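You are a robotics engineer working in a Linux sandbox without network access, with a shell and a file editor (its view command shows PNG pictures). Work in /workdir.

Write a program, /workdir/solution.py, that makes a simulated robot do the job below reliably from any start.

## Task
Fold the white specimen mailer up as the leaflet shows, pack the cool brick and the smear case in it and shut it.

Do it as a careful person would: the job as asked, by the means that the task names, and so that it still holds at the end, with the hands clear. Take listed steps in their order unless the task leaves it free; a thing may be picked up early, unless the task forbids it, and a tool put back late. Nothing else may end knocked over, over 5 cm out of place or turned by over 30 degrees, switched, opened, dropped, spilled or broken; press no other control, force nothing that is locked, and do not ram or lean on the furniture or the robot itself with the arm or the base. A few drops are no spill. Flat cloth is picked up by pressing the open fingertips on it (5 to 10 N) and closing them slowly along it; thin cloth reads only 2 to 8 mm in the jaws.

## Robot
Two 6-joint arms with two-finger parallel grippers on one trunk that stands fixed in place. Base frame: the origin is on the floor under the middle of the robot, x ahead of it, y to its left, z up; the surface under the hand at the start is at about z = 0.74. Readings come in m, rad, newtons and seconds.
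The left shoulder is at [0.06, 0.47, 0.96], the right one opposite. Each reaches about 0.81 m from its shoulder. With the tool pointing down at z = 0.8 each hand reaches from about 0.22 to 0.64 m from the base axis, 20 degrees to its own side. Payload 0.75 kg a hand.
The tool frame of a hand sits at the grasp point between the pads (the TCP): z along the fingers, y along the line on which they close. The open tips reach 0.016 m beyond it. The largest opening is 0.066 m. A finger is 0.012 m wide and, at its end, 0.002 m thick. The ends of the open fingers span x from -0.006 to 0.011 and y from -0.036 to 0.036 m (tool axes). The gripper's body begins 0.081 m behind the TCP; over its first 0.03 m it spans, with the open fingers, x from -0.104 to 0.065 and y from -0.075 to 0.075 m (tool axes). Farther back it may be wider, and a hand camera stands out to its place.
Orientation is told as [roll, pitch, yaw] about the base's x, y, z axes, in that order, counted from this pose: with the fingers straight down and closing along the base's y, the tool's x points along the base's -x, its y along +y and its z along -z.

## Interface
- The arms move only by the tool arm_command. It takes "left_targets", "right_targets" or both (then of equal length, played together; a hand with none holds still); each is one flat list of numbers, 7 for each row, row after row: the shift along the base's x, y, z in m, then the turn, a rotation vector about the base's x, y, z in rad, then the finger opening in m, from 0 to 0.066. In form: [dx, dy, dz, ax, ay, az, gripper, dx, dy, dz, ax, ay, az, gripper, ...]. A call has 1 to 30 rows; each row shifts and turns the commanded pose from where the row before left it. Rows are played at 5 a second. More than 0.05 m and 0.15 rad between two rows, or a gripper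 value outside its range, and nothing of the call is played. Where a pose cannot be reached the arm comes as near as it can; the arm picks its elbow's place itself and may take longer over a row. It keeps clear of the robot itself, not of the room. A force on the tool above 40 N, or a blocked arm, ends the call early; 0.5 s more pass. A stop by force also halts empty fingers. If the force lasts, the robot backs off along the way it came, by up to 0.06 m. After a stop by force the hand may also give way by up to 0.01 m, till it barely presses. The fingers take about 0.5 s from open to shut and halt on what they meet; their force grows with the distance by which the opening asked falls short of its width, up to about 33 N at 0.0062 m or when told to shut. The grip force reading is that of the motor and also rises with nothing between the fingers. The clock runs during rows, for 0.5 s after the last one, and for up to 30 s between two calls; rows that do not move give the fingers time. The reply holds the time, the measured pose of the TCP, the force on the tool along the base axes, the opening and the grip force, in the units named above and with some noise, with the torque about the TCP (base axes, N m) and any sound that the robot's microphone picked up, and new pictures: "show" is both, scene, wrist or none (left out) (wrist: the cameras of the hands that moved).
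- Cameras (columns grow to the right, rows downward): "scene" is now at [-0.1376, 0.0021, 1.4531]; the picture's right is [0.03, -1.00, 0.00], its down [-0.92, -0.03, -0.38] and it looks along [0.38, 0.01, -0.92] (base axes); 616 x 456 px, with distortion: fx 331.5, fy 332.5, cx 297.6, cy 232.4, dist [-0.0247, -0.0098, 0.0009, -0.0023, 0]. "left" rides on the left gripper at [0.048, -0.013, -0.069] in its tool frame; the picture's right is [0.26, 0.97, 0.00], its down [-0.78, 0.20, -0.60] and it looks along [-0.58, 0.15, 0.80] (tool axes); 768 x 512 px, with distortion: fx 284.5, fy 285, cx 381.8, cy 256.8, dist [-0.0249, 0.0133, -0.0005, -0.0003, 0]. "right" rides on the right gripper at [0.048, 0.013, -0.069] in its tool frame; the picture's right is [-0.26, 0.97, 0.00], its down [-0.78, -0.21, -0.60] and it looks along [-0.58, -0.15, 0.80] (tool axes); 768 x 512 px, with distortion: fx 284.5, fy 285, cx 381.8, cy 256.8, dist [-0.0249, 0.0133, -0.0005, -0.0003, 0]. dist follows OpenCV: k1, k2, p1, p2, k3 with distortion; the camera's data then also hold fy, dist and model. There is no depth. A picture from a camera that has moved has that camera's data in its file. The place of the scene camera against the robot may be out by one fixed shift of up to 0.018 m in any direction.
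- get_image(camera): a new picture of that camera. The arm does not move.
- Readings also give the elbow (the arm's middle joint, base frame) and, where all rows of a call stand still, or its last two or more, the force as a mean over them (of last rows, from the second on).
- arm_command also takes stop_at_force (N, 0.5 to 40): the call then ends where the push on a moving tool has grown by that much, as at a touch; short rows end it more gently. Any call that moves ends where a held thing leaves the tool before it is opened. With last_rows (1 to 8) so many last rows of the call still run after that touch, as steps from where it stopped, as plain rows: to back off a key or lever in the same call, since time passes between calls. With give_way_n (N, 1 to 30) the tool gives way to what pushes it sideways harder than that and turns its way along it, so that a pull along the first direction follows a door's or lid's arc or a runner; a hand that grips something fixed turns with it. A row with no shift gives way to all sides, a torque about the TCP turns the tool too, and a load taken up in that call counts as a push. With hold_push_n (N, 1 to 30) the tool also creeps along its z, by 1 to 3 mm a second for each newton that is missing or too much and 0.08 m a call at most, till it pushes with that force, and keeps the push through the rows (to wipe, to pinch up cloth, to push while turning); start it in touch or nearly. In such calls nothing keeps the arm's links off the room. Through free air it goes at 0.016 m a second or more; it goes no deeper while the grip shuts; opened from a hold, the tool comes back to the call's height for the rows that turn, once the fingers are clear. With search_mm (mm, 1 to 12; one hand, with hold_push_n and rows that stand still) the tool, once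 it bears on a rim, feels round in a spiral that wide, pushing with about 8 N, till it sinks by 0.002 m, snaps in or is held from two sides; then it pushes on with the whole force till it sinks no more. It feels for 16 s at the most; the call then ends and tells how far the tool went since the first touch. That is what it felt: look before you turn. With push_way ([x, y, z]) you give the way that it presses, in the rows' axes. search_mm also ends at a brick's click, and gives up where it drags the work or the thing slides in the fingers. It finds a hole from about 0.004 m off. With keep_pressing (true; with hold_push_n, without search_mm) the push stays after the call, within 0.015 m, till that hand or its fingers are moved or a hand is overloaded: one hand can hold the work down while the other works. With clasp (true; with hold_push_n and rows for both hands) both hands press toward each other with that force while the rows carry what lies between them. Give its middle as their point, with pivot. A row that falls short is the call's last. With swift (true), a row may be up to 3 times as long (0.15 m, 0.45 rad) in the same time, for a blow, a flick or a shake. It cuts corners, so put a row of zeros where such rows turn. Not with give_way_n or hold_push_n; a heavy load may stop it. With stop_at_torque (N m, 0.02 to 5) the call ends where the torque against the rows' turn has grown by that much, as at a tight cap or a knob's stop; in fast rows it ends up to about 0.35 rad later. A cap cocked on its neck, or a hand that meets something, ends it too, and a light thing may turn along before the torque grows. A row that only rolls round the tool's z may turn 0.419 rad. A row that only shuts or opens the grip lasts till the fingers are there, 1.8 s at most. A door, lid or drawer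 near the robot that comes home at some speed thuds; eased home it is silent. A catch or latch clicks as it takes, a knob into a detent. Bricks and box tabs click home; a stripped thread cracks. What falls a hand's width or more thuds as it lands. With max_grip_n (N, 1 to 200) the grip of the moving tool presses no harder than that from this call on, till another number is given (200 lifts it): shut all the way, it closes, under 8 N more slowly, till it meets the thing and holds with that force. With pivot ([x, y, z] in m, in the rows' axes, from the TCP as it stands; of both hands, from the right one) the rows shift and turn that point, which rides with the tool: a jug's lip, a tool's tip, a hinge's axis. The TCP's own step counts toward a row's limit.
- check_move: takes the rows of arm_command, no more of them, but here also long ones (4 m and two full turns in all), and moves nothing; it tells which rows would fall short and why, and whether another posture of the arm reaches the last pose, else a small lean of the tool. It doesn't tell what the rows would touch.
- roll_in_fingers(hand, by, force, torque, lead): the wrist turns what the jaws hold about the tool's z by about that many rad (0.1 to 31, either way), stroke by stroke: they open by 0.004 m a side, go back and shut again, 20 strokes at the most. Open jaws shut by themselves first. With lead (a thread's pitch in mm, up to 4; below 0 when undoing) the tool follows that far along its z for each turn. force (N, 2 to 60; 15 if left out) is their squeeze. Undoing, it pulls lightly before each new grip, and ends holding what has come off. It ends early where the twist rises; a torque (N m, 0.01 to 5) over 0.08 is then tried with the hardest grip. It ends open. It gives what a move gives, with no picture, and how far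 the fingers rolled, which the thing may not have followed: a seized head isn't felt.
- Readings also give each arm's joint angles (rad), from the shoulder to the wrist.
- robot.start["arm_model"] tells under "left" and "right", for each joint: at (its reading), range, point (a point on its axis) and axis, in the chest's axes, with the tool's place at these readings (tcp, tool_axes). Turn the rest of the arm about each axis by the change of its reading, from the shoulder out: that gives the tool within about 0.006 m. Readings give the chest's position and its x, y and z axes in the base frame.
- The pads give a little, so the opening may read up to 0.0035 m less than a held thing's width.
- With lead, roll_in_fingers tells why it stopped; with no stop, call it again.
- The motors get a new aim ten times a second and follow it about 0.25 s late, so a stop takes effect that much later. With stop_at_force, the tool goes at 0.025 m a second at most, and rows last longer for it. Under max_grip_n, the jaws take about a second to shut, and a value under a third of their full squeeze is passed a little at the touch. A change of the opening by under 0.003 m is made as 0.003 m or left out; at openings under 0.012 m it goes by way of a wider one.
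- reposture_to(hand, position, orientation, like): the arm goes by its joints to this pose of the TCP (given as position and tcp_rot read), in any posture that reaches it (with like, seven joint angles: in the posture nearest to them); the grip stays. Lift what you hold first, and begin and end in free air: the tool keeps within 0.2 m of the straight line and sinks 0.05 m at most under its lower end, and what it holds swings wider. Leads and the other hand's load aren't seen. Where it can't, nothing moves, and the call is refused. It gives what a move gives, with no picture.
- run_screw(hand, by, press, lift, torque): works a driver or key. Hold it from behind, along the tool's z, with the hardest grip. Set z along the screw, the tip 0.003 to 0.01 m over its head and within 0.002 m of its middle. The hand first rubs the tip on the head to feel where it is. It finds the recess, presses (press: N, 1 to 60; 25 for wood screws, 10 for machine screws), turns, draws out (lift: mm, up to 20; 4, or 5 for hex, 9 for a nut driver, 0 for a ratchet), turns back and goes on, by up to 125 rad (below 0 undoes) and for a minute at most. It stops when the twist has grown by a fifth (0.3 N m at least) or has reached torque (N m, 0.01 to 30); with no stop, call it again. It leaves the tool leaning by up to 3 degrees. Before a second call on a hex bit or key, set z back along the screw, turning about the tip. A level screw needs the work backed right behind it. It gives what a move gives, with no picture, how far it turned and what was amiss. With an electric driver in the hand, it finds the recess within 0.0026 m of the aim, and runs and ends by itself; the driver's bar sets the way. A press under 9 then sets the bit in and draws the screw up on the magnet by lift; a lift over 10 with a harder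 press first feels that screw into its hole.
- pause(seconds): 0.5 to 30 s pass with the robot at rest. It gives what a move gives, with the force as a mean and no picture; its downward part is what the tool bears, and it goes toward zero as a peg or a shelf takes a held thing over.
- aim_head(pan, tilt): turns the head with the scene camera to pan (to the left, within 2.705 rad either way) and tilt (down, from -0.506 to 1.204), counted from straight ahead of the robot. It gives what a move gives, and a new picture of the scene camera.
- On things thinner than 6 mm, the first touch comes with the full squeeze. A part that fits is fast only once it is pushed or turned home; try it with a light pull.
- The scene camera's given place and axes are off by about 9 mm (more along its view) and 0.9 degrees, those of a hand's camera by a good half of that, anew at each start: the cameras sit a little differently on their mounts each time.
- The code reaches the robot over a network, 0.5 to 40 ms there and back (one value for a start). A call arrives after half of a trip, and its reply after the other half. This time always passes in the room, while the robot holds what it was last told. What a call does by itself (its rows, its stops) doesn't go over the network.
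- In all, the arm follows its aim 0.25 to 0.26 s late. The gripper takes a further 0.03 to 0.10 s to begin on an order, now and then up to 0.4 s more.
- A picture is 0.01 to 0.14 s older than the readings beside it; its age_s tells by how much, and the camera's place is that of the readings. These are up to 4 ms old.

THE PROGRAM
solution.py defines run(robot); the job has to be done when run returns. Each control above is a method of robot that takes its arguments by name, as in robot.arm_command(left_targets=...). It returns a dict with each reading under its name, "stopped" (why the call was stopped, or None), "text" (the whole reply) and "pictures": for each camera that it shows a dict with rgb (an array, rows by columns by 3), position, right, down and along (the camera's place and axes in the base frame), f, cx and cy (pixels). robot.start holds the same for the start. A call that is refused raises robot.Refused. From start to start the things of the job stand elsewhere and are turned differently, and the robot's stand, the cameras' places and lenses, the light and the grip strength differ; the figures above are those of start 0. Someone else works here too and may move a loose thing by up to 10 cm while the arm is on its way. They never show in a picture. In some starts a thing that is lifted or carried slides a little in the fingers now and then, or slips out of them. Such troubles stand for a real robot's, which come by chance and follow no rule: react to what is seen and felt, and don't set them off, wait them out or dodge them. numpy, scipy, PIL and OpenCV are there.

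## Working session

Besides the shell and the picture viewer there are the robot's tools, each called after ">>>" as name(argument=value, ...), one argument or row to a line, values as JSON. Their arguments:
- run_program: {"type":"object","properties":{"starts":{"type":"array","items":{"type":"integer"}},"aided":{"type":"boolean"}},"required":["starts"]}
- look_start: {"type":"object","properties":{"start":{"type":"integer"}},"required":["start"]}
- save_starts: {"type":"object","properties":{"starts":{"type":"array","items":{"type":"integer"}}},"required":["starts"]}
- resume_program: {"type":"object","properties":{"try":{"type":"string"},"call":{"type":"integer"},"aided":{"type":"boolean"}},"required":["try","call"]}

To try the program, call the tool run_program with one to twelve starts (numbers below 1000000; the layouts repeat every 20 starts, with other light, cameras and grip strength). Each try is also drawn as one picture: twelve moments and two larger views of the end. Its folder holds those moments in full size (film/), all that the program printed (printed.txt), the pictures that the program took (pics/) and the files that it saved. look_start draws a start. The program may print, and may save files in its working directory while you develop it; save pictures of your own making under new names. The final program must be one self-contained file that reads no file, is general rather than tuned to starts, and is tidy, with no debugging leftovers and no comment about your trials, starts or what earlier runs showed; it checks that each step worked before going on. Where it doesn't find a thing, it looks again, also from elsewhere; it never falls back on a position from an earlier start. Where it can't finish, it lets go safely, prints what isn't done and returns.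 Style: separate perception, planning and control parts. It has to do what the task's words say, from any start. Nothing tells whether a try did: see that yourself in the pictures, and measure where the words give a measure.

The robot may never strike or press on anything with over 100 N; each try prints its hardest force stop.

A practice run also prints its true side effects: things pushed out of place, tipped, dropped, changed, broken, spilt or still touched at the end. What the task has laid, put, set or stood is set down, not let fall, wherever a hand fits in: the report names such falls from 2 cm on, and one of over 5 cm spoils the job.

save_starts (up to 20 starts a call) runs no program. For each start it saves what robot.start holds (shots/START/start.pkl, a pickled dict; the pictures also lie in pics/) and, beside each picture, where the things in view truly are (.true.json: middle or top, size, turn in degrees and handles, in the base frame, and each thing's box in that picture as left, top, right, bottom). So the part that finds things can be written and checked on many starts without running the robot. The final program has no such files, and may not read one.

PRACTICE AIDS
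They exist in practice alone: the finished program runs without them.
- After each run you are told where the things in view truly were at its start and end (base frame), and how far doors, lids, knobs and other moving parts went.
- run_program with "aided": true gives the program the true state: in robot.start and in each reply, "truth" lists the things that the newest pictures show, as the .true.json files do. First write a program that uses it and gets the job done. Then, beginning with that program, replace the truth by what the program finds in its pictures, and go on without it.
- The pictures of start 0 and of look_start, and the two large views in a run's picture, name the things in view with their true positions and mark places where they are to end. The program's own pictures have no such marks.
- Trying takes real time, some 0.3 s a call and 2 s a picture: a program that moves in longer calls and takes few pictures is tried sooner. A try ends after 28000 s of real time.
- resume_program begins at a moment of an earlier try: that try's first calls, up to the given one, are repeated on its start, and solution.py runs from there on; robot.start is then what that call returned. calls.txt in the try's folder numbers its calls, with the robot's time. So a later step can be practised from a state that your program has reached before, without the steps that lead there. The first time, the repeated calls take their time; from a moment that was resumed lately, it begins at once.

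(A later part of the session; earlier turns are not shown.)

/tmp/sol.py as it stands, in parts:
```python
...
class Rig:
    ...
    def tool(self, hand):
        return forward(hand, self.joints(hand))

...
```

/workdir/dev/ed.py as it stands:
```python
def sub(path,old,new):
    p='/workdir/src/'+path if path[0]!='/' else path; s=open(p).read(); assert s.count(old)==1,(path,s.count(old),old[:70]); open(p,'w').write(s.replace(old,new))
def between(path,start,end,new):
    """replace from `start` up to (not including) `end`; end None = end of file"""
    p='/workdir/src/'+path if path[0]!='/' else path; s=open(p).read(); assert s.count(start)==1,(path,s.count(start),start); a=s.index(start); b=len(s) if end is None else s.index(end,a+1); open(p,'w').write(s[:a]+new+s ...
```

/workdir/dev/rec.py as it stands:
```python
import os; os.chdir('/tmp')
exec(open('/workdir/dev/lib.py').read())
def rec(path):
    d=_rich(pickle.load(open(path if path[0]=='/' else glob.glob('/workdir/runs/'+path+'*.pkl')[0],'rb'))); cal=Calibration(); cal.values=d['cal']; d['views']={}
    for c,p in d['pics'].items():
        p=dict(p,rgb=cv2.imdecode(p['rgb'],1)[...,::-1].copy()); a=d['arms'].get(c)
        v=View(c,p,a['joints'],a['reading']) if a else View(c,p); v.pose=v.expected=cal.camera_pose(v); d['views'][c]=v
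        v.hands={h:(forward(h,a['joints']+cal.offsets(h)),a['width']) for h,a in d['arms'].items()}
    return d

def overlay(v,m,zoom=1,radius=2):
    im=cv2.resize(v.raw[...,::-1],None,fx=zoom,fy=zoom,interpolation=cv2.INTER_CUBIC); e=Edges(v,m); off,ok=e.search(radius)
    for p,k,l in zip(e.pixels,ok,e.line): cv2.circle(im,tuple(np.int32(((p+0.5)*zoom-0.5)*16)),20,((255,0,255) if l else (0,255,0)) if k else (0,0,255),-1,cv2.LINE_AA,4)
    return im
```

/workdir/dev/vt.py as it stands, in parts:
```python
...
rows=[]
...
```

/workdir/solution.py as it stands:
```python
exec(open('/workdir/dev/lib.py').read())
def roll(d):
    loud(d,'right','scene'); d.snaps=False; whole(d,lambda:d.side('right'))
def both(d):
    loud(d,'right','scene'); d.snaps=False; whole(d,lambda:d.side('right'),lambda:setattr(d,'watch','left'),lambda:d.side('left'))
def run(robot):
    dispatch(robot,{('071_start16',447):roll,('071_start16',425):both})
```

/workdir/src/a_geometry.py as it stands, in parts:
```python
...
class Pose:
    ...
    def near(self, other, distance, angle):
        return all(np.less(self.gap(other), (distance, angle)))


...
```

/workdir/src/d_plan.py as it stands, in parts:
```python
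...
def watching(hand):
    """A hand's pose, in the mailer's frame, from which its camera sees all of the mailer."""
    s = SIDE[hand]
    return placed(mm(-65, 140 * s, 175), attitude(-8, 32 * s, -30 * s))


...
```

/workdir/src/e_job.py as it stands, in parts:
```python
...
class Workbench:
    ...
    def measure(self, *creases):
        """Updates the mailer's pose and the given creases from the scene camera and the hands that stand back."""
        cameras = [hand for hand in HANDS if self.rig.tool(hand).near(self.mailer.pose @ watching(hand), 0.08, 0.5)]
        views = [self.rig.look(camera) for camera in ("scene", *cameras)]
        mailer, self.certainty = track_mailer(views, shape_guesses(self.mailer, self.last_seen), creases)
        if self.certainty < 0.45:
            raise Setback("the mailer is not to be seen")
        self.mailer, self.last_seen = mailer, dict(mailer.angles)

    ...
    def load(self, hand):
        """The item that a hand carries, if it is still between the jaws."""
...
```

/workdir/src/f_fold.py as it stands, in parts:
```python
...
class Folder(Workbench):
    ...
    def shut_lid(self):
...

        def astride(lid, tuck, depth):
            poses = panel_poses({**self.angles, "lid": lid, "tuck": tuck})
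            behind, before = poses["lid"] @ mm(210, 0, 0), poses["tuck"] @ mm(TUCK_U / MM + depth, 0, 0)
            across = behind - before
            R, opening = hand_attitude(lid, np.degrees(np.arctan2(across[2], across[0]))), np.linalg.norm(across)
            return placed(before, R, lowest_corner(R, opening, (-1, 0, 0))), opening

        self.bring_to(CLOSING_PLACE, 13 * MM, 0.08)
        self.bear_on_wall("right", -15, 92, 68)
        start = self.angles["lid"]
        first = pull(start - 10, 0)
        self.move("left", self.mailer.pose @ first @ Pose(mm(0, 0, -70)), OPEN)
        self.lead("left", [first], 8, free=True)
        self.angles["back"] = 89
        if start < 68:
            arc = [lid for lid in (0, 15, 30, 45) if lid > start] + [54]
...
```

```bash
cd /workdir && cat dev/vt.py; sed -n 1,235p src/b_track.py
```

```text
"""python3 dev/vt.py 'glob' [draw]: test the tracker on recorded measurements"""
import sys,time
exec(open('/workdir/dev/rec.py').read())
rows=[]
for f in sorted(glob.glob('/workdir/runs/'+sys.argv[1]+'*.pkl')):
    d=rec(f); V=[d['views'][c] for c in ('scene','left','right') if c in d['views']]; t=time.time()
    C=[c for c in d['creases'] if not c.endswith('top')]; m0=Mailer(d['prior']['pose'],d['prior']['angles'])
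    m,cert=track_mailer(V,shape_guesses(m0,d.get('before') or {**m0.angles,'lid':-30,'tuck':63}),C)
    print(f[14:-4],((m.pose.p-d['B'].p)[:2]*1000).round(1),np.degrees(yaw_of(m.pose)-yaw_of(d['B'])).round(1),*[f"{short(c)}={m.angles[c]:.0f}"+(f"({m.angles[c]-d['A'][c]:+.1f})" if c in d['A'] else '') for c in C],'|',round(cert,2),*[round(Edges(v,m).share_found(),2) for v in V],f'{time.time()-t:.1f}s') if d['B'] else print(f[14:-4],(m.pose.p*1000).round(),*[f"{short(c)}={m.angles[c]:.0f}" for c in C],round(cert,2))
    if len(sys.argv)>2 and len(V)==3: rows.append(np.hstack([overlay(V[0],m,3)[3*125:3*125+512,3*200:3*400]]+[overlay(v,m)[::-1,::-1] for v in V[1:]]))
if rows: cv2.imwrite('/tmp/a.png',cv2.resize(np.vstack(rows[:4]),None,fx=0.8,fy=0.8,interpolation=cv2.INTER_AREA))


# ---- following the mailer while it is folded ----

def lineage(name):
    return [] if name == "base" else [name] + lineage(PANELS[name].parent)


def edge_samples():
    """Points on all cut edges and creases: their panel's number, place, outward direction, and whether cut."""
    rows = []
    for number, (name, rim) in enumerate(rim_samples(5 * MM).items()):
        beyond = rim[:, :2] + 2.5 * MM * rim[:, 2:]
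        joined = {other: inside_polygon(panel.outline, beyond) for other, panel in PANELS.items()}
        to_child = np.any([joined[other] & (PANELS[other].parent == name) for other in PANELS], 0)
        cut = ~joined.get(PANELS[name].parent, to_child)
        tab = cut & name.endswith("inner") & (np.abs(rim[:, 3]) > 0.9) & (np.abs(np.abs(rim[:, 0]) - 0.03) < 0.014)
        rows.append(np.c_[np.full(len(rim), number), rim, cut][~to_child & ~tab])
    rows = np.vstack(rows)
    level = np.zeros(len(rows))
    return rows[:, 0].astype(int), np.c_[rows[:, 1:3], level + CARD / 2], np.c_[rows[:, 3:5], level], rows[:, 5] > 0


EDGE_PANEL, EDGE_PLACE, EDGE_OUTWARD, EDGE_CUT = edge_samples()
EDGE_TURNS_WITH = {crease: np.array([crease in lineage(name) for name in PANELS])[EDGE_PANEL] for crease in CREASES}


def card_depth(panels, eye, rays):
    """How far along each unit ray from `eye` the nearest panel lies."""
    depth = np.full(len(rays), np.inf)
    for name, pose in panels.items():
        start, ways, outline = pose.inverse() @ eye, rays @ pose.R, PANELS[name].outline
        distance = (CARD / 2 - start[2]) / (ways[:, 2] + 1e-12)
        spots = start[:2] + distance[:, None] * ways[:, :2]
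        hit = (distance > 0) & (distance < depth) & ((spots > outline.min(0)) & (spots < outline.max(0))).all(1)
        hit[hit] = inside_polygon(outline, spots[hit])
        depth[hit] = distance[hit]
    return depth


class Edges:
    """The mailer's edges that a view should show: brown lines amid card, and steps from card to the background."""

    def __init__(self, view, mailer, chosen=slice(None)):
        self.view, panels, eye = view, mailer.panels(), view.pose.p
        numbers = np.arange(len(EDGE_PANEL))[chosen]
        cut = EDGE_CUT[numbers]
        R = np.array([pose.R for pose in panels.values()])[EDGE_PANEL[numbers]]
        middle = np.array([pose.p for pose in panels.values()])[EDGE_PANEL[numbers]]
        middle += np.einsum("nij,nj->ni", R, EDGE_PLACE[numbers])
        outward = np.einsum("nij,nj->ni", R, EDGE_OUTWARD[numbers])
        distance = np.linalg.norm(middle - eye, axis=1, keepdims=True)
        sight, pixel = (middle - eye) / distance, distance / view.focal[0]
        facing = -R[:, :, 2] * np.sign(dots(R[:, :, 2], sight))[:, None]
        along = np.cross(facing, outward)
        across = np.cross(sight, along)
        across /= np.linalg.norm(across, axis=1, keepdims=True)

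        beyond = middle + (CARD / 2 + 2.5 * pixel) * across - eye
        behind = card_depth(panels, eye, beyond / np.linalg.norm(beyond, axis=1, keepdims=True))
        line = np.isfinite(behind)
        points = middle + ~line[:, None] * CARD / 2 * np.where(cut[:, None], facing, across)
        pixels, normals = image_normals(view, points, along, across)
        width = cut * np.maximum(dots(view.project(points - CARD * facing) - pixels, normals), 0)
        seen = (np.minimum(card_depth(panels, eye, sight), behind) > distance[:, 0] - 4 * MM) & view.shows(points)
        seen &= ~line | ((width > 1.3) & (behind > distance[:, 0] + 8 * MM))
        self.numbers, self.points, self.pixels, self.normals = numbers[seen], points[seen], pixels[seen], normals[seen]
        self.line, self.width = line[seen], width[seen]
        fall = np.maximum(-sight[seen, 2], 1e-3)
        self.plain = self.line | (eye[0] + sight[seen, 0] * (eye[2] - TABLE_Z) / fall < LEAFLET_FOOT)

    def search(self, radius):
        """How far out each edge really lies, in pixels, and which were found."""
        if len(self.pixels) == 0:
            return np.zeros(0), np.zeros(0, bool)
        view, offsets = self.view, np.arange(-radius - 0.5, radius + 0.6, 0.5)
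        tangent = self.normals[:, None, ::-1] * (1, -1)

        def colour(shift):
            pixels = self.pixels[:, None] + (offsets + np.reshape(shift, (-1, 1)))[..., None] * self.normals[:, None]
            return sum(sample(view.rgb, pixels + k * tangent) for k in (-2, 0, 2)) / 3

        table, card = view.tints
        inner, outer = view.whiteness(colour(-1)), view.whiteness(colour(1))
        far = colour(self.width + 2.5)
        brown = warmth(colour(self.width / 2)) > card + 0.1
        step = (outer < 0.72 * inner) & (np.abs(warmth(colour(-2.5)) - card) < 0.2)
        step &= ((warmth(far) < (table + card) / 2) & (far[..., 2] > 0.3 * inner)) | (brown & (self.width > 1.5)[:, None])

        flanks = np.minimum(*(view.whiteness(colour(k * (self.width / 2 + 1))) for k in (-1, 1)))
        core = sum(colour(k * self.width / 3) for k in (-1, 0, 1)) / 3
        valley = (view.whiteness(core) < 0.7 * flanks) & (warmth(core) > card + 0.1)

        line = self.line[:, None]
        strength = np.where(line, flanks - view.whiteness(core), inner - outer)
        offset, height = strongest_step(strength, np.where(line, valley, step), offsets, radius)
        return offset, height > 12

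    def support(self, radius, penalty):
        """Edges that are found count for the mailer's shape; plain ones that are missing count against it."""
        offset, found = self.search(radius)
        return np.where(found, 0.7 - 0.5 * np.minimum((offset / radius) ** 2, 1), -penalty * self.plain).sum()

    def share_found(self):
        return (self.search(2.0)[1] & self.plain).sum() / max(self.plain.sum(), 40)


CREASE_RANGES = {"front": (-3, 120), "back": (-3, 120), "lid": (-48, 96), "tuck": (-15, 111), "ear": (-42, 132),
                 "wing": (-24, 126), "outer": (0, 96), "inner": (0, 100)}
TOP_SHARE = 0.82    # the wall's narrow top is not seen by itself: it is taken to bend this much for each degree of the inner wall


def turned(mailer, crease, angle):
    top = {crease.replace("inner", "top"): TOP_SHARE * angle} if crease.endswith("inner") else {}
    return mailer.bent({crease: angle, **top})


def scan_crease(views, mailer, crease, reach):
    """The mailer with one crease turned to where the pictures show it."""
    kind, start = crease.split()[-1], mailer.angles[crease]
    angles = start + np.arange(-reach, reach + 1, 1.5 if kind == "inner" else 3.0)
    angles = np.unique(np.clip(angles, *CREASE_RANGES[kind]))
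    chosen = EDGE_PANEL == list(PANELS).index(crease) if kind == "outer" else EDGE_TURNS_WITH[crease]

    def evidence(shape, edges=slice(None), penalty=1.2):
        support = sum(Edges(view, shape, edges).support(3.0, penalty) for view in views)
        return support - 0.1 * penalty * abs(shape.angles[crease] - start)

    scores = np.array([evidence(turned(mailer, crease, angle), chosen, 0.3) for angle in angles])
    peaks = [k for k in np.argsort(-scores) if scores[k] == scores[max(k - 3, 0):k + 4].max()]
    shapes = [turned(mailer, crease, angles[k]) for k in peaks[:3]]
    if kind == "outer":
        shapes = [scan_crease(views, shape, crease.replace("outer", "inner"), reach) for shape in shapes]
    return max(shapes + [mailer], key=evidence)


def fit_mailer(views, mailer, creases, radii, chosen=slice(None)):
    """Adjusts the mailer's place, the given creases and, a little, the cameras' poses to the edges found."""
    count = 3 + len(creases)
    spread = np.r_[0.05, 0.05, 0.3, [0.2] * len(creases), np.tile([0.008] * 3 + [0.0015] * 3, len(views))]
    for radius in radii:
        panels, centre = mailer.panels(), mailer.pose.p
        slopes, offsets, strayed = [], [], [np.zeros(count)]
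        for k, view in enumerate(views):
            edges = Edges(view, mailer, chosen)
            offset, found = edges.search(max(radius / 2, 2) if view.camera == "scene" else radius)
            points, normals = edges.points[found], edges.normals[found]
            pull = np.stack([dots(view.project(points + 1e-4 * e) - edges.pixels[found], normals) / 1e-4 for e in np.eye(3)], 1)
            moment = np.cross(points - centre, pull)
            rows = np.zeros((len(points), len(spread)))
            rows[:, :3] = np.c_[pull[:, :2], moment[:, 2]]
            for column, crease in enumerate(creases, 3):
                pose, panel = panels[crease], PANELS[crease]
                rows[:, column] = np.cross(points - pose @ panel.pivot, pull) @ (pose.R @ panel.axis)
                rows[:, column] *= EDGE_TURNS_WITH[crease][edges.numbers[found]] * (1 + TOP_SHARE * crease.endswith("inner"))
            rows[:, count + 6 * k:count + 6 * k + 6] = -np.c_[moment, pull]
            moved = view.pose @ view.expected.inverse()
            strayed.append(np.r_[vec_rot(moved.R), moved @ centre - centre])
            slopes.append(rows)
            offsets.append(offset[found])
        slopes, offsets, change = np.vstack(slopes), np.concatenate(offsets), np.zeros(len(spread))
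        for scale in np.geomspace(radius, max(radius / 6, 0.5), 6):
            weights = 0.4 / (1 + ((offsets - slopes @ change) / scale) ** 2)
            change = np.linalg.solve(slopes.T * weights @ slopes + np.diag(spread ** -2),
                                     slopes.T @ (weights * offsets) - np.concatenate(strayed) / spread ** 2)
        mailer = Mailer(Pose(centre + (*change[:2], 0), rot_z(change[2]) @ mailer.pose.R), mailer.angles)
        for crease, turn in zip(creases, change[3:]):
            mailer = turned(mailer, crease, mailer.angles[crease] + np.degrees(turn))
        for view, six in zip(views, change[count:].reshape(-1, 6)):
            view.pose = Pose(centre) @ nudge(six) @ Pose(-centre) @ view.pose
    return mailer


def search_mailer(view, mailer, reach, turns):
    """The mailer moved to where its outline against the table fits a view best."""
    table, card = view.tints
    split, lit = (table + card) / 2, view.rgb.max(-1) > 50
    is_table, is_card = (np.float32(lit & mask) for mask in (warmth(view.rgb) < split, warmth(view.rgb) > split))
    shifts = np.mgrid[-reach:reach + MM:5 * MM, -reach:reach + MM:5 * MM, 0:1].reshape(3, -1).T
    best = (-np.inf, mailer)
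    for turn in turns:
        tried = Mailer(mailer.pose @ Pose(R=rot_z(turn)), mailer.angles)
        edges = Edges(view, tried, slice(None, None, 2))
        pixels, out = view.project(edges.points[~edges.line] + shifts[:, None]), 2.5 * edges.normals[~edges.line]
        if pixels.size:
            scores = (sample(is_card, pixels - out) * sample(is_table, pixels + out)).sum(1)
            scores -= 30 * np.linalg.norm(shifts, axis=1) + 3 * abs(turn)
            if scores.max() > best[0]:
                best = (scores.max(), Mailer(tried.pose.shifted(shifts[scores.argmax()]), mailer.angles))
    return best[1]


def locate_mailer(scene, mailer):
    """The mailer moved to where the scene camera shows it, or None if it does not."""
    best, most = None, 0.35
    for reach, widest in ((0.03, 12), (0.12, 36), (0.2, 72)):
        found = search_mailer(scene, mailer, reach, np.radians(np.arange(-widest, widest + 1, 4)))
        found = fit_mailer([scene], found, [], (8, 4, 4))
        share, scene.pose = Edges(scene, found).share_found(), scene.expected
        if share > most + 0.05:
            best, most = found, share
        if most > 0.8 - 2 * (reach - 0.03):
            break
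    return best


def refine_mailer(views, mailer, creases):
    """Where the mailer is and how the given creases stand, once its place is roughly known."""
    for view in views:
        view.pose = view.expected
    steady = ~np.any([EDGE_TURNS_WITH[crease] for crease in creases] + [np.zeros(len(EDGE_PANEL), bool)], 0)
    if sum(Edges(view, mailer, steady).plain.sum() for view in views) > 100:
        mailer = fit_mailer(views, mailer, [], (12, 8, 5), steady)
    for reach in (180, 18):
        for crease in creases:
            mailer = scan_crease(views, mailer, crease, reach)
        mailer = fit_mailer(views, mailer, creases, (8, 6, 4, 3, 2))
    return mailer


def track_mailer(views, guesses, creases):
    """The mailer as the views show it, the first being the scene camera's, and the share of its edges that they show.

    The guesses are tried in turn till one leads to a good fit.
    """
    best, most = None, 0.0
    for guess in guesses:
        views[0].pose = views[0].expected
        mailer = refine_mailer(views, locate_mailer(views[0], guess) or guess, sorted(creases, key=CREASES.index))
        share = np.mean([Edges(view, mailer).share_found() for view in views])
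        if share > most:
            best, most = mailer, share
        if most > 0.85:
            break
    return best, most
```

```bash
cd /workdir && sed -i 's/self.bring_to(CLOSING_PLACE, 13 \* MM, 0.08)/self.bring_to(CLOSING_PLACE, 11 * MM)/' src/f_fold.py && sed -n 235,260p src/b_track.py; cat dev/rec.py | head -50; python3 dev/vt.py '079_start16/m_7[129]' draw
```

```text
    return best, most


def shape_guesses(expected, before):
    """How the mailer may look after an attempt: as expected, halfway there, or as it was."""
    guesses = [expected]
    if max(abs(expected.angles[crease] - before[crease]) for crease in CREASES) > 15:
        for share in (0.65, 0.0):
            guesses.append(expected.bent({crease: angle + share * (expected.angles[crease] - angle)
                                          for crease, angle in before.items()}))
    return guesses


# ---- the things to be packed ----

def paint(rgb, item):
    """Where a top view has the item's colour."""
    if item.colour == "red":
        return rgb[..., 0] > 1.5 * rgb[..., 1:].max(-1) + 10
    warm, lit = warmth(rgb), rgb[..., 2] >= 0.55 * np.percentile(rgb[..., 2], 95)
    return lit & (warm < min(np.percentile(warm[lit], 35), -0.2) - 0.3)


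def locate_item(view, item, near, reach):
    """The pose of an item that lies flat within `reach` of a point at the level of its foot, or None."""
    cell, height = 1.5 * MM, item.size[2]
import os; os.chdir('/tmp')
exec(open('/workdir/dev/lib.py').read())
def rec(path):
    d=_rich(pickle.load(open(path if path[0]=='/' else glob.glob('/workdir/runs/'+path+'*.pkl')[0],'rb'))); cal=Calibration(); cal.values=d['cal']; d['views']={}
    for c,p in d['pics'].items():
        p=dict(p,rgb=cv2.imdecode(p['rgb'],1)[...,::-1].copy()); a=d['arms'].get(c)
        v=View(c,p,a['joints'],a['reading']) if a else View(c,p); v.pose=v.expected=cal.camera_pose(v); d['views'][c]=v
        v.hands={h:(forward(h,a['joints']+cal.offsets(h)),a['width']) for h,a in d['arms'].items()}
    return d

def overlay(v,m,zoom=1,radius=2):
    im=cv2.resize(v.raw[...,::-1],None,fx=zoom,fy=zoom,interpolation=cv2.INTER_CUBIC); e=Edges(v,m); off,ok=e.search(radius)
    for p,k,l in zip(e.pixels,ok,e.line): cv2.circle(im,tuple(np.int32(((p+0.5)*zoom-0.5)*16)),20,((255,0,255) if l else (0,255,0)) if k else (0,0,255),-1,cv2.LINE_AA,4)
    return im
079_start16/m_716 [-3.6  1.5] 0.5 front=89 back=89 lid=-35 LO=88(-1.3) LI=92(+3.8) | 0.86 0.82 0.79 0.97 9.8s
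079_start16/m_727 [-3.9  1.7] 0.4 front=89(-0.4) back=90 lid=-38(-1.1) | 0.79 0.71 0.82 0.85 3.9s
079_start16/m_792 [-4.3  1.7] 0.3 front=89(-0.1) back=91 lid=-39 | 0.77 0.7 0.77 0.82 4.9s
```

View /tmp/a.png

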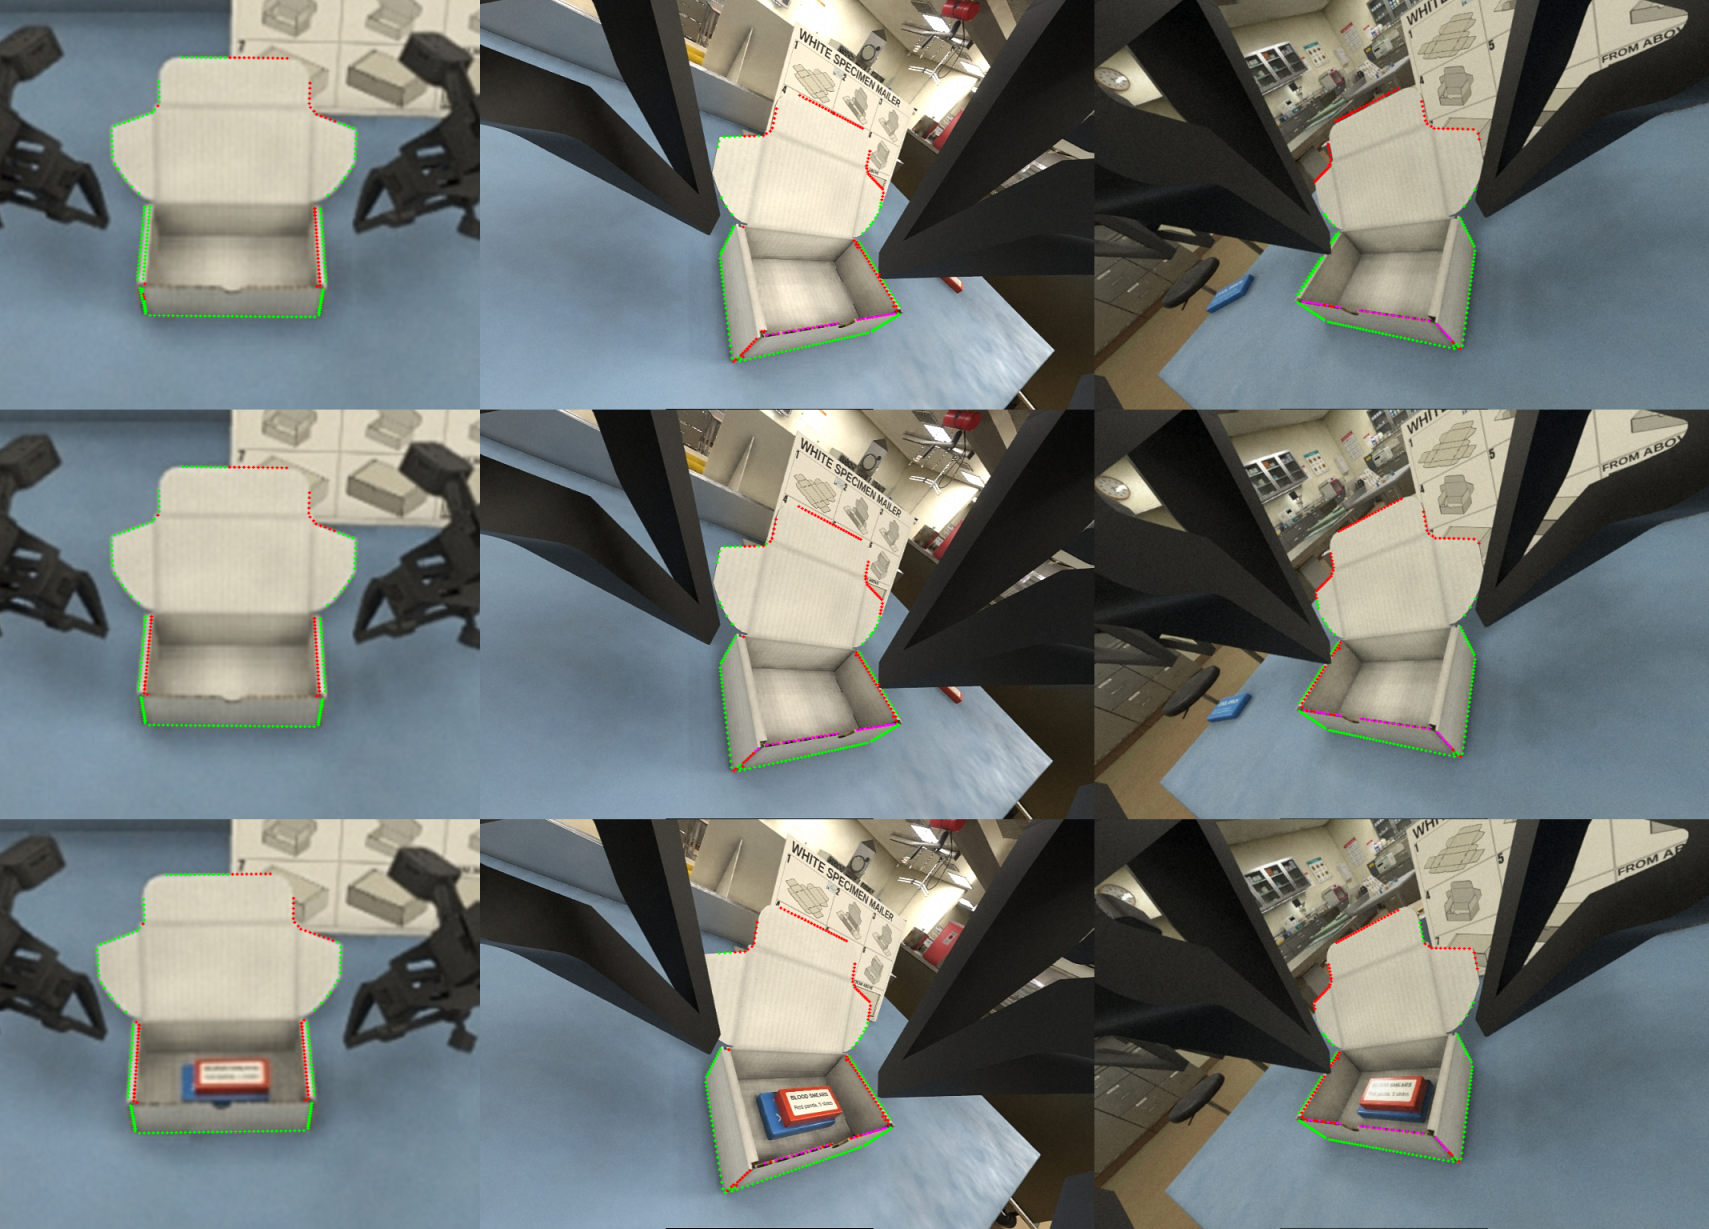

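```bash
cd /workdir && python3 - <<'E'
import sys; sys.path.insert(0,'dev')
from ed import *
sub('b_track.py','''        tab = cut & name.endswith("inner") & (np.abs(rim[:, 3]) > 0.9) & (np.abs(np.abs(rim[:, 0]) - 0.03) < 0.014)
        rows.append(np.c_[np.full(len(rim), number), rim, cut][~to_child & ~tab])''','''        tab = (np.abs(rim[:, 3]) > 0.9) & (np.abs(np.abs(rim[:, 0]) - 0.03) < 0.014)
        vague = name.endswith("inner") & (tab | ~cut)
        rows.append(np.c_[np.full(len(rim), number), rim, cut][~to_child & ~vague])''')
E
python3 dev/vt.py '079_start16/m_[47]' ; python3 dev/vt.py '080_start16/m_';  python3 dev/vt.py '079_start16/m_9'; ls /workdir/*.png /workdir/dev/*.png /tmp/leaf* 2>/dev/null
```

```text
079_start16/m_471 [-3.7  1.5] 0.7 front=82 back=88 lid=-34 RO=52(-0.0) RI=61(-9.2) | 0.88 0.97 0.87 0.81 8.8s
079_start16/m_495 [-4.4  1.4] 0.6 front=83(+0.1) back=86 lid=-36 RO=52(-0.3) RI=61(-9.9) | 0.89 0.99 0.87 0.81 7.2s
079_start16/m_702 [-3.8  1.7] 0.5 front=89 back=89 lid=-37 LO=89(-0.5) LI=91(-6.7) | 0.91 0.9 0.89 0.93 8.4s
079_start16/m_716 [-3.5  1.6] 0.5 front=89 back=90 lid=-36 LO=89(-0.5) LI=90(+2.2) | 0.92 0.91 0.89 0.94 8.7s
079_start16/m_727 [-3.9  1.7] 0.4 front=89(-0.4) back=90 lid=-38(-0.8) | 0.92 0.91 0.92 0.94 4.5s
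079_start16/m_739 [-4.   1.3] 0.4 | 0.92 0.87 0.97 0.6s
079_start16/m_745 [-3.7  1. ] 0.4 front=89(-0.4) back=90 lid=-39(-2.0) | 0.64 0.9 0.07 0.93 5.4s
079_start16/m_748 [-3.8  1.1] 0.5 | 0.89 0.89 0.89 0.6s
079_start16/m_761 [-3.9  1.1] 0.3 front=89(-0.3) back=90 lid=-38 | 0.9 0.9 0.9 0.89 5.4s
079_start16/m_769 [-4.1  1.8] 0.4 | 0.9 0.9 0.9 0.6s
079_start16/m_776 [-4.4  2. ] 0.5 front=89(-0.0) back=91 lid=-40(-3.3) | 0.76 0.88 0.9 0.51 5.0s
079_start16/m_779 [-4.3  2.3] 0.5 | 0.89 0.89 0.88 0.5s
079_start16/m_792 [-4.3  1.7] 0.3 front=89(-0.1) back=91 lid=-39 | 0.89 0.89 0.87 0.92 4.6s
080_start16/m_461 [-3.6  1.2] 0.5 front=88(-0.2) back=91 lid=-30 RO=90(+0.3) RI=103(+6.0) | 0.91 0.93 0.95 0.86 9.2s
080_start16/m_475 [-3.7  1.3] 0.5 front=88(-0.1) back=91 lid=-30 RO=90(+0.3) RI=98(+11.7) | 0.92 0.96 0.95 0.87 9.7s
080_start16/m_494 [-3.8  1.4] 0.8 LO=2(-1.1) LI=3(+3.0) | 0.91 0.94 0.95 0.83 7.2s
080_start16/m_512 [-4.   1.2] 0.6 LI=11(+9.7) LO=50(-0.0) | 0.9 0.93 0.96 0.8 6.2s
080_start16/m_549 [-3.8  1.4] 0.6 front=89(-0.7) back=91 lid=-36(-0.5) LO=89(-0.5) LI=93(+0.1) | 0.91 0.92 0.91 0.89 8.9s
080_start16/m_563 [-3.7  1.3] 0.5 front=89(-0.5) back=91 lid=-36(-0.4) LO=89(-0.4) LI=91(+5.8) | 0.91 0.93 0.9 0.89 9.1s
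079_start16/m_912 [-3.7  1.7] 0.7 front=88(-0.6) back=92(+0.7) lid=91(-0.1) tuck=86(-2.6) | 0.93 0.92 0.92 0.96 6.4s
```

```bash
cd /workdir && python3 - <<'E'
import sys; sys.path.insert(0,'dev')
from ed import *
sub('e_job.py','''        cameras = [hand for hand in HANDS if self.rig.tool(hand).near(self.mailer.pose @ watching(hand), 0.08, 0.5)]''','''        cameras = [hand for hand in HANDS
                   if self.rig.tool(hand).near(self.mailer.pose @ watching(hand), 0.08, 0.5) and not self.load(hand)]''')
E
ls runs | head -5; ls runs/001*/ runs/001*/pics | head -60; ls /tmp/*.png | head -30
```

```text
002_start3
003_start12
003_start18
004_start12
005_start1
/tmp/a.png
/tmp/a1.png
/tmp/a2.png
/tmp/a3.png
/tmp/b.pngls: cannot access 'runs/001*/': No such file or directory
ls: cannot access 'runs/001*/pics': No such file or directory
```

```bash
cd /workdir && ls runs/002_start3 runs/002_start3/pics | head -70; cat runs/002_start3/calls.txt | cut -c1-120 | head -30
```

```text
runs/002_start3:
calls.txt
film.png
printed.txt
solution.py
1 2.2 s arm_command
2 3.3 s arm_command
3 4.7 s arm_command
4 6.2 s arm_command
5 8.5 s arm_command
6 9.8 s arm_command
7 11.4 s arm_command
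8 13.3 s arm_commandls: cannot access 'runs/002_start3/pics': No such file or directory
```

```bash
cd /workdir && ls; ls runs/080_start16 | head -30; python3 - <<'E'
import cv2,glob,numpy as np
fs=sorted(glob.glob('/workdir/runs/071_start16/pics/*'))[:20]; print(fs)
E
```

```text
dev
pics
runs
shots
snaps
solution.py
src
src_old1
start0
calls.txt
film
film.png
log.pkl
m_461.pkl
m_475.pkl
m_494.pkl
m_512.pkl
m_549.pkl
m_563.pkl
pics
printed.txt
solution.py
states.pkl
['/workdir/runs/071_start16/pics/000_left.json', '/workdir/runs/071_start16/pics/000_left.png', '/workdir/runs/071_start16/pics/000_right.json', '/workdir/runs/071_start16/pics/000_right.png', '/workdir/runs/071_start16/pics/000_scene.json', '/workdir/runs/071_start16/pics/000_scene.png', '/workdir/runs/071_start16/pics/004_scene.json', '/workdir/runs/071_start16/pics/004_scene.png', '/workdir/runs/071_start16/pics/006_scene.json', '/workdir/runs/071_start16/pics/006_scene.png', '/workdir/runs/071_start16/pics/010_left.json', '/workdir/runs/071_start16/pics/010_left.png', '/workdir/runs/071_start16/pics/013_left.json', '/workdir/runs/071_start16/pics/013_left.png', '/workdir/runs/071_start16/pics/017_left.json', '/workdir/runs/071_start16/pics/017_left.png', '/workdir/runs/071_start16/pics/021_left.json', '/workdir/runs/071_start16/pics/021_left.png', '/workdir/runs/071_start16/pics/024_left.json', '/workdir/runs/071_start16/pics/024_left.png']
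```

View /workdir/runs/002_start3/film.png

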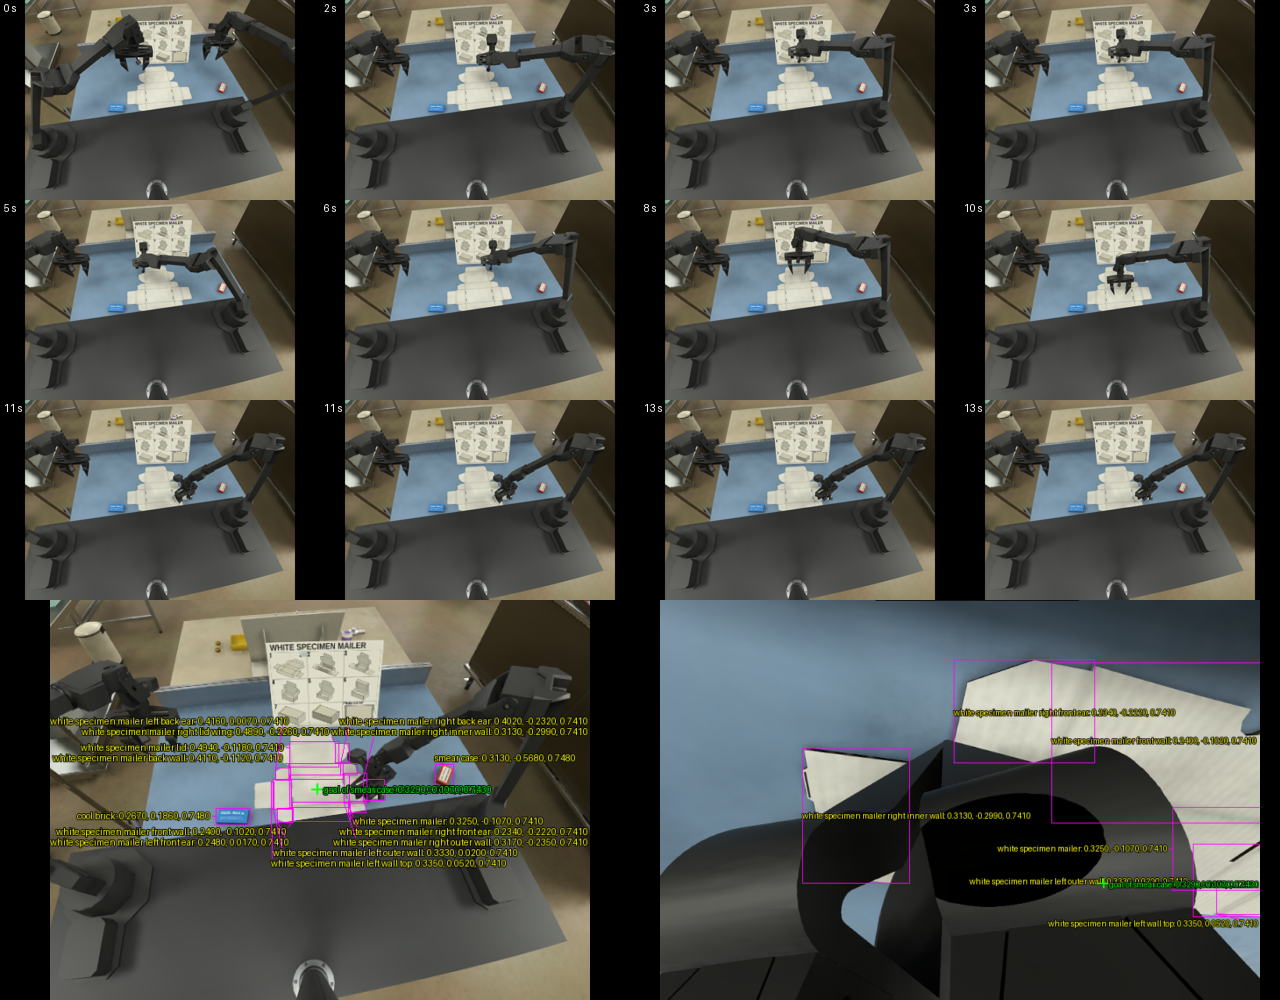

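```bash
cd /workdir && cp runs/002_start3/solution.py solution.py && cat solution.py; df -h /workdir | tail -1
```

```text
import numpy as np, cv2, pickle, time
from scipy.spatial.transform import Rotation as Rot
R0=np.diag([-1.,1,-1])
def rpy2R(r): return Rot.from_euler('xyz',r).as_matrix()@R0
def R2rpy(R): return Rot.from_matrix(R@R0).as_euler('xyz')
class Bot:
    def __init__(s,robot):
        s.r=robot; s.last=robot.start
        s.cmd={h:(np.array(s.last[h+'_position']),rpy2R(s.last[h+'_tcp_rot'])) for h in('left','right')}
        s.g={h:s.last[h+'_width'] for h in('left','right')}
    def pose(s,h): return np.array(s.last[h+'_position']),rpy2R(s.last[h+'_tcp_rot'])
    def go(s,show='none',step=0.04,hold=0,kw={},**t):
        n=1;D={}
        for h,(p,R,g) in t.items():
            p0,Rc=s.cmd[h]; dp=np.array(p)-p0; dr=Rot.from_matrix(R@Rc.T).as_rotvec()
            n=max(n,int(np.ceil(np.linalg.norm(dp)/step)),int(np.ceil(np.linalg.norm(dr)/0.14)))
            D[h]=(dp,dr,g); s.cmd[h]=(np.array(p),R)
        a={h+'_targets':[float(x) for x in list(np.r_[dp/n,dr/n,g])*n+[0,0,0,0,0,0,g]*hold] for h,(dp,dr,g) in D.items()}
        s.last=s.r.arm_command(show=show,**a,**kw)
        return s.last
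def run(robot):
    b=Bot(robot)
    print(robot.start.get('truth'))
    r=b.go(left=([0.35,0.3,1.0],rpy2R([0,0,0]),0.066),right=([0.42,-0.15,0.98],rpy2R([0,-0.9,0]),0.066),show='both'); print(r['text'])
    r=b.go(right=([0.52,-0.12,0.93],rpy2R([0,-0.7,0]),0.066),show='both'); print(r['text'])
    r=b.go(right=([0.52,-0.02,0.86],rpy2R([0,-0.7,0]),0.066),show='both'); print(r['text'])
    r=b.go(right=([0.52,-0.2,0.86],rpy2R([0,-0.7,0]),0.066),show='both'); print(r['text'])
    r=b.go(right=([0.35,-0.1,0.95],rpy2R([0,0.3,0]),0.066),show='both'); print(r['text'])
    r=b.go(right=([0.28,-0.1,0.85],rpy2R([0,0.3,0]),0.066),show='both'); print(r['text'])
    r=b.go(right=([0.25,-0.25,0.78],rpy2R([0,0,0.5]),0.066),show='both'); print(r['text'])
    r=b.go(right=([0.25,-0.25,0.78],rpy2R([0,0,0.5]),0.0),show='both',hold=4); print(r['text'])
    print(r.keys()); print(r.get('truth'))
/dev/vda        252G  2.2G   80G   3% /
```

>>> run_program(
  starts=[3],
  aided=true,
)

```text
start 3: the program ran to its end; ended at 13 s after 8 calls; force stops 0; side effects: none; picture: runs/081_start3/film.png
truly, at the start (base frame, m): white specimen mailer middle [0.325, -0.107, 0.741], turned -93.0 degrees; cool brick middle [0.267, 0.186, 0.748], turned -101.0 degrees; white specimen mailer inside top [0.329, -0.107, 0.743], turned -93.0 degrees; smear case middle [0.313, -0.568, 0.748], turned 140.0 degrees; white specimen mailer right inner wall middle [0.313, -0.299, 0.741], turned to 0.0 degrees (shut 90.0, open 0.0); white specimen mailer right wall top middle [0.315, -0.267, 0.741], turned to 0.0 degrees (shut 90.0, open 0.0); white specimen mailer left outer wall middle [0.333, 0.02, 0.741], turned to -0.0 degrees (shut 90.0, open 0.0); white specimen mailer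 left front ear middle [0.248, 0.017, 0.741], turned to -0.0 degrees (shut 90.0, open 0.0); white specimen mailer left wall top middle [0.335, 0.052, 0.741], turned to 0.0 degrees (shut 90.0, open 0.0); white specimen mailer right outer wall middle [0.317, -0.235, 0.741], turned to -0.0 degrees (shut 90.0, open 0.0); white specimen mailer left inner wall middle [0.337, 0.084, 0.741], turned to 0.0 degrees (shut 90.0, open 0.0); white specimen mailer right back ear middle [0.402, -0.232, 0.741], turned to 0.0 degrees (shut 90.0, open 0.0); white specimen mailer left back ear middle [0.416, 0.007, 0.741], turned to 0.0 degrees (shut 90.0, open 0.0); white specimen mailer front wall middle [0.24, -0.102, 0.741], turned to 0.0 degrees (shut 90.0, open 0.0); white specimen mailer right front ear middle [0.234, -0.222, 0.741], turned to -0.0 degrees (shut 90.0, open 0.0); white specimen mailer right lid wing middle [0.489, -0.226, 0.741], turned to 0.0 degrees (shut 90.0, open 0.0)
truly, at the end (base frame, m): white specimen mailer middle [0.325, -0.107, 0.741], turned -93.0 degrees; cool brick middle [0.267, 0.186, 0.748], turned -101.0 degrees; white specimen mailer inside top [0.329, -0.107, 0.743], turned -93.0 degrees; smear case middle [0.313, -0.568, 0.748], turned 140.0 degrees; white specimen mailer right front ear middle [0.234, -0.222, 0.741], turned to -0.0 degrees (shut 90.0, open 0.0); white specimen mailer right outer wall middle [0.317, -0.235, 0.741], turned to -0.0 degrees (shut 90.0, open 0.0); white specimen mailer right inner wall middle [0.313, -0.299, 0.741], turned to 0.0 degrees (shut 90.0, open 0.0); white specimen mailer front wall middle [0.24, -0.102, 0.741], turned to 0.0 degrees (shut 90.0, open 0.0); white specimen mailer right back ear middle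 [0.402, -0.232, 0.741], turned to 0.0 degrees (shut 90.0, open 0.0); white specimen mailer back wall middle [0.411, -0.112, 0.741], turned to -0.0 degrees (shut 90.0, open 0.0); white specimen mailer right lid wing middle [0.489, -0.226, 0.741], turned to 0.0 degrees (shut 90.0, open 0.0); white specimen mailer left front ear middle [0.248, 0.017, 0.741], turned to -0.0 degrees (shut 90.0, open 0.0); white specimen mailer lid middle [0.494, -0.118, 0.741], turned to -0.0 degrees (shut 90.0, open 0.0); white specimen mailer left outer wall middle [0.333, 0.02, 0.741], turned to -0.0 degrees (shut 90.0, open 0.0); white specimen mailer left back ear middle [0.416, 0.007, 0.741], turned to 0.0 degrees (shut 90.0, open 0.0); white specimen mailer left wall top middle [0.335, 0.052, 0.741], turned to 0.0 degrees (shut 90.0, open 0.0)
truly, parts that move: white specimen mailer right inner wall turns from 90 (shut) to 0 (open) degrees: 0 at the start, 0 to 0 on the way, 0 at the end; white specimen mailer right wall top turns from 90 (shut) to 0 (open) degrees: 0 at the start, 0 to 0 on the way, 0 at the end; white specimen mailer left outer wall turns from 90 (shut) to 0 (open) degrees: -0 at the start, -0 to -0 on the way, -0 at the end; white specimen mailer left front ear turns from 90 (shut) to 0 (open) degrees: -0 at the start, -0 to -0 on the way, -0 at the end; white specimen mailer left wall top turns from 90 (shut) to 0 (open) degrees: 0 at the start, 0 to 0 on the way, 0 at the end; white specimen mailer right outer wall turns from 90 (shut) to 0 (open) degrees: -0 at the start, -0 to -0 on the way, -0 at the end; white specimen mailer left inner wall turns from 90 (shut) to 0 (open) degrees: 0 at the start, 0 to 0 on the way, 0 at the end; white specimen mailer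 right back ear turns from 90 (shut) to 0 (open) degrees: 0 at the start, 0 to 0 on the way, 0 at the end
 -0.242, 0.741]], 'moves': 'turns', 'axis': [-1.0, 0.06, 0.0], 'pivot': [0.233, -0.197, 0.741], 'now': -0.0, 'shut_open': [90.0, 0.0]}, {'name': 'white specimen mailer right outer wall', 'centre': [0.317, -0.235, 0.741], 'moves': 'turns', 'axis': [-1.0, 0.06, 0.0], 'pivot': [0.319, -0.205, 0.741], 'now': -0.0, 'shut_open': [90.0, 0.0]}, {'name': 'white specimen mailer right inner wall', 'centre': [0.313, -0.299, 0.741], 'handles': [[0.312, -0.319, 0.741]], 'moves': 'turns', 'axis': [-1.0, 0.06, 0.0], 'pivot': [0.315, -0.27, 0.741], 'now': 0.0, 'shut_open': [90.0, 0.0]}, {'name': 'white specimen mailer front wall', 'centre': [0.24, -0.102, 0.741], 'moves': 'turns', 'axis': [0.06, 1.0, 0.0], 'pivot': [0.269, -0.104, 0.741], 'now': 0.0, 'shut_open': [90.0, 0.0]}, {'name': 'white specimen mailer right back ear', 'centre': [0.402, -0.232, 0.741], 'handles': [[0.397, -0.251, 0.741]], 'moves': 'turns', 'axis': [-1.0, 0.06, 0.0], 'pivot': [0.405, -0.207, 0.741], 'now': 0.0, 'shut_open': [90.0, 0.0]}, {'name': 'white specimen mailer back wall', 'centre': [0.411, -0.112, 0.741], 'moves': 'turns', 'axis': [-0.06, -1.0, 0.0], 'pivot': [0.382, -0.111, 0.741], 'now': -0.0, 'shut_open': [90.0, 0.0]}, {'name': 'white specimen mailer right lid wing', 'centre': [0.489, -0.226, 0.741], 'handles': [[0.499, -0.246, 0.741]], 'moves': 'turns', 'axis': [-1.0, 0.06, 0.0], 'pivot': [0.487, -0.204, 0.741], 'now': 0.0, 'shut_open': [90.0, 0.0]}, {'name': 'white specimen mailer left front ear', 'centre': [0.248, 0.017, 0.741], 'handles': [[0.253, 0.037, 0.741]], 'moves': 'turns', 'axis': [1.0, -0.06, 0.0], 'pivot': [0.245, -0.007, 0.741], 'now': -0.0, 'shut_open': [90.0, 0.0]}, {'name': 'white specimen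 mailer lid', 'centre': [0.494, -0.118, 0.741], 'moves': 'turns', 'axis': [-0.06, -1.0, 0.0], 'pivot': [0.439, -0.114, 0.741], 'now': -0.0, 'shut_open': [90.0, 0.0]}, {'name': 'white specimen mailer left outer wall', 'centre': [0.333, 0.02, 0.741], 'moves': 'turns', 'axis': [1.0, -0.06, 0.0], 'pivot': [0.331, -0.009, 0.741], 'now': -0.0, 'shut_open': [90.0, 0.0]}, {'name': 'white specimen mailer left back ear', 'centre': [0.416, 0.007, 0.741], 'handles': [[0.414, 0.027, 0.741]], 'moves': 'turns', 'axis': [1.0, -0.06, 0.0], 'pivot': [0.417, -0.018, 0.741], 'now': 0.0, 'shut_open': [90.0, 0.0]}, {'name': 'white specimen mailer left wall top', 'centre': [0.335, 0.052, 0.741], 'moves': 'turns', 'axis': [1.0, -0.06, 0.0], 'pivot': [0.335, 0.049, 0.741], 'now': 0.0, 'shut_open': [90.0, 0.0]}]
```

```bash
cd /workdir && python3 - <<'E'
import cv2,glob,numpy as np
ims=[cv2.imread(f'/workdir/runs/081_start3/pics/00{k}_right.png')[::-1,::-1] for k in (1,2,3,4)]
cv2.imwrite('/tmp/a.png',np.vstack([np.hstack(ims[:2]),np.hstack(ims[2:])]))
E
```

```text
(no output)
```

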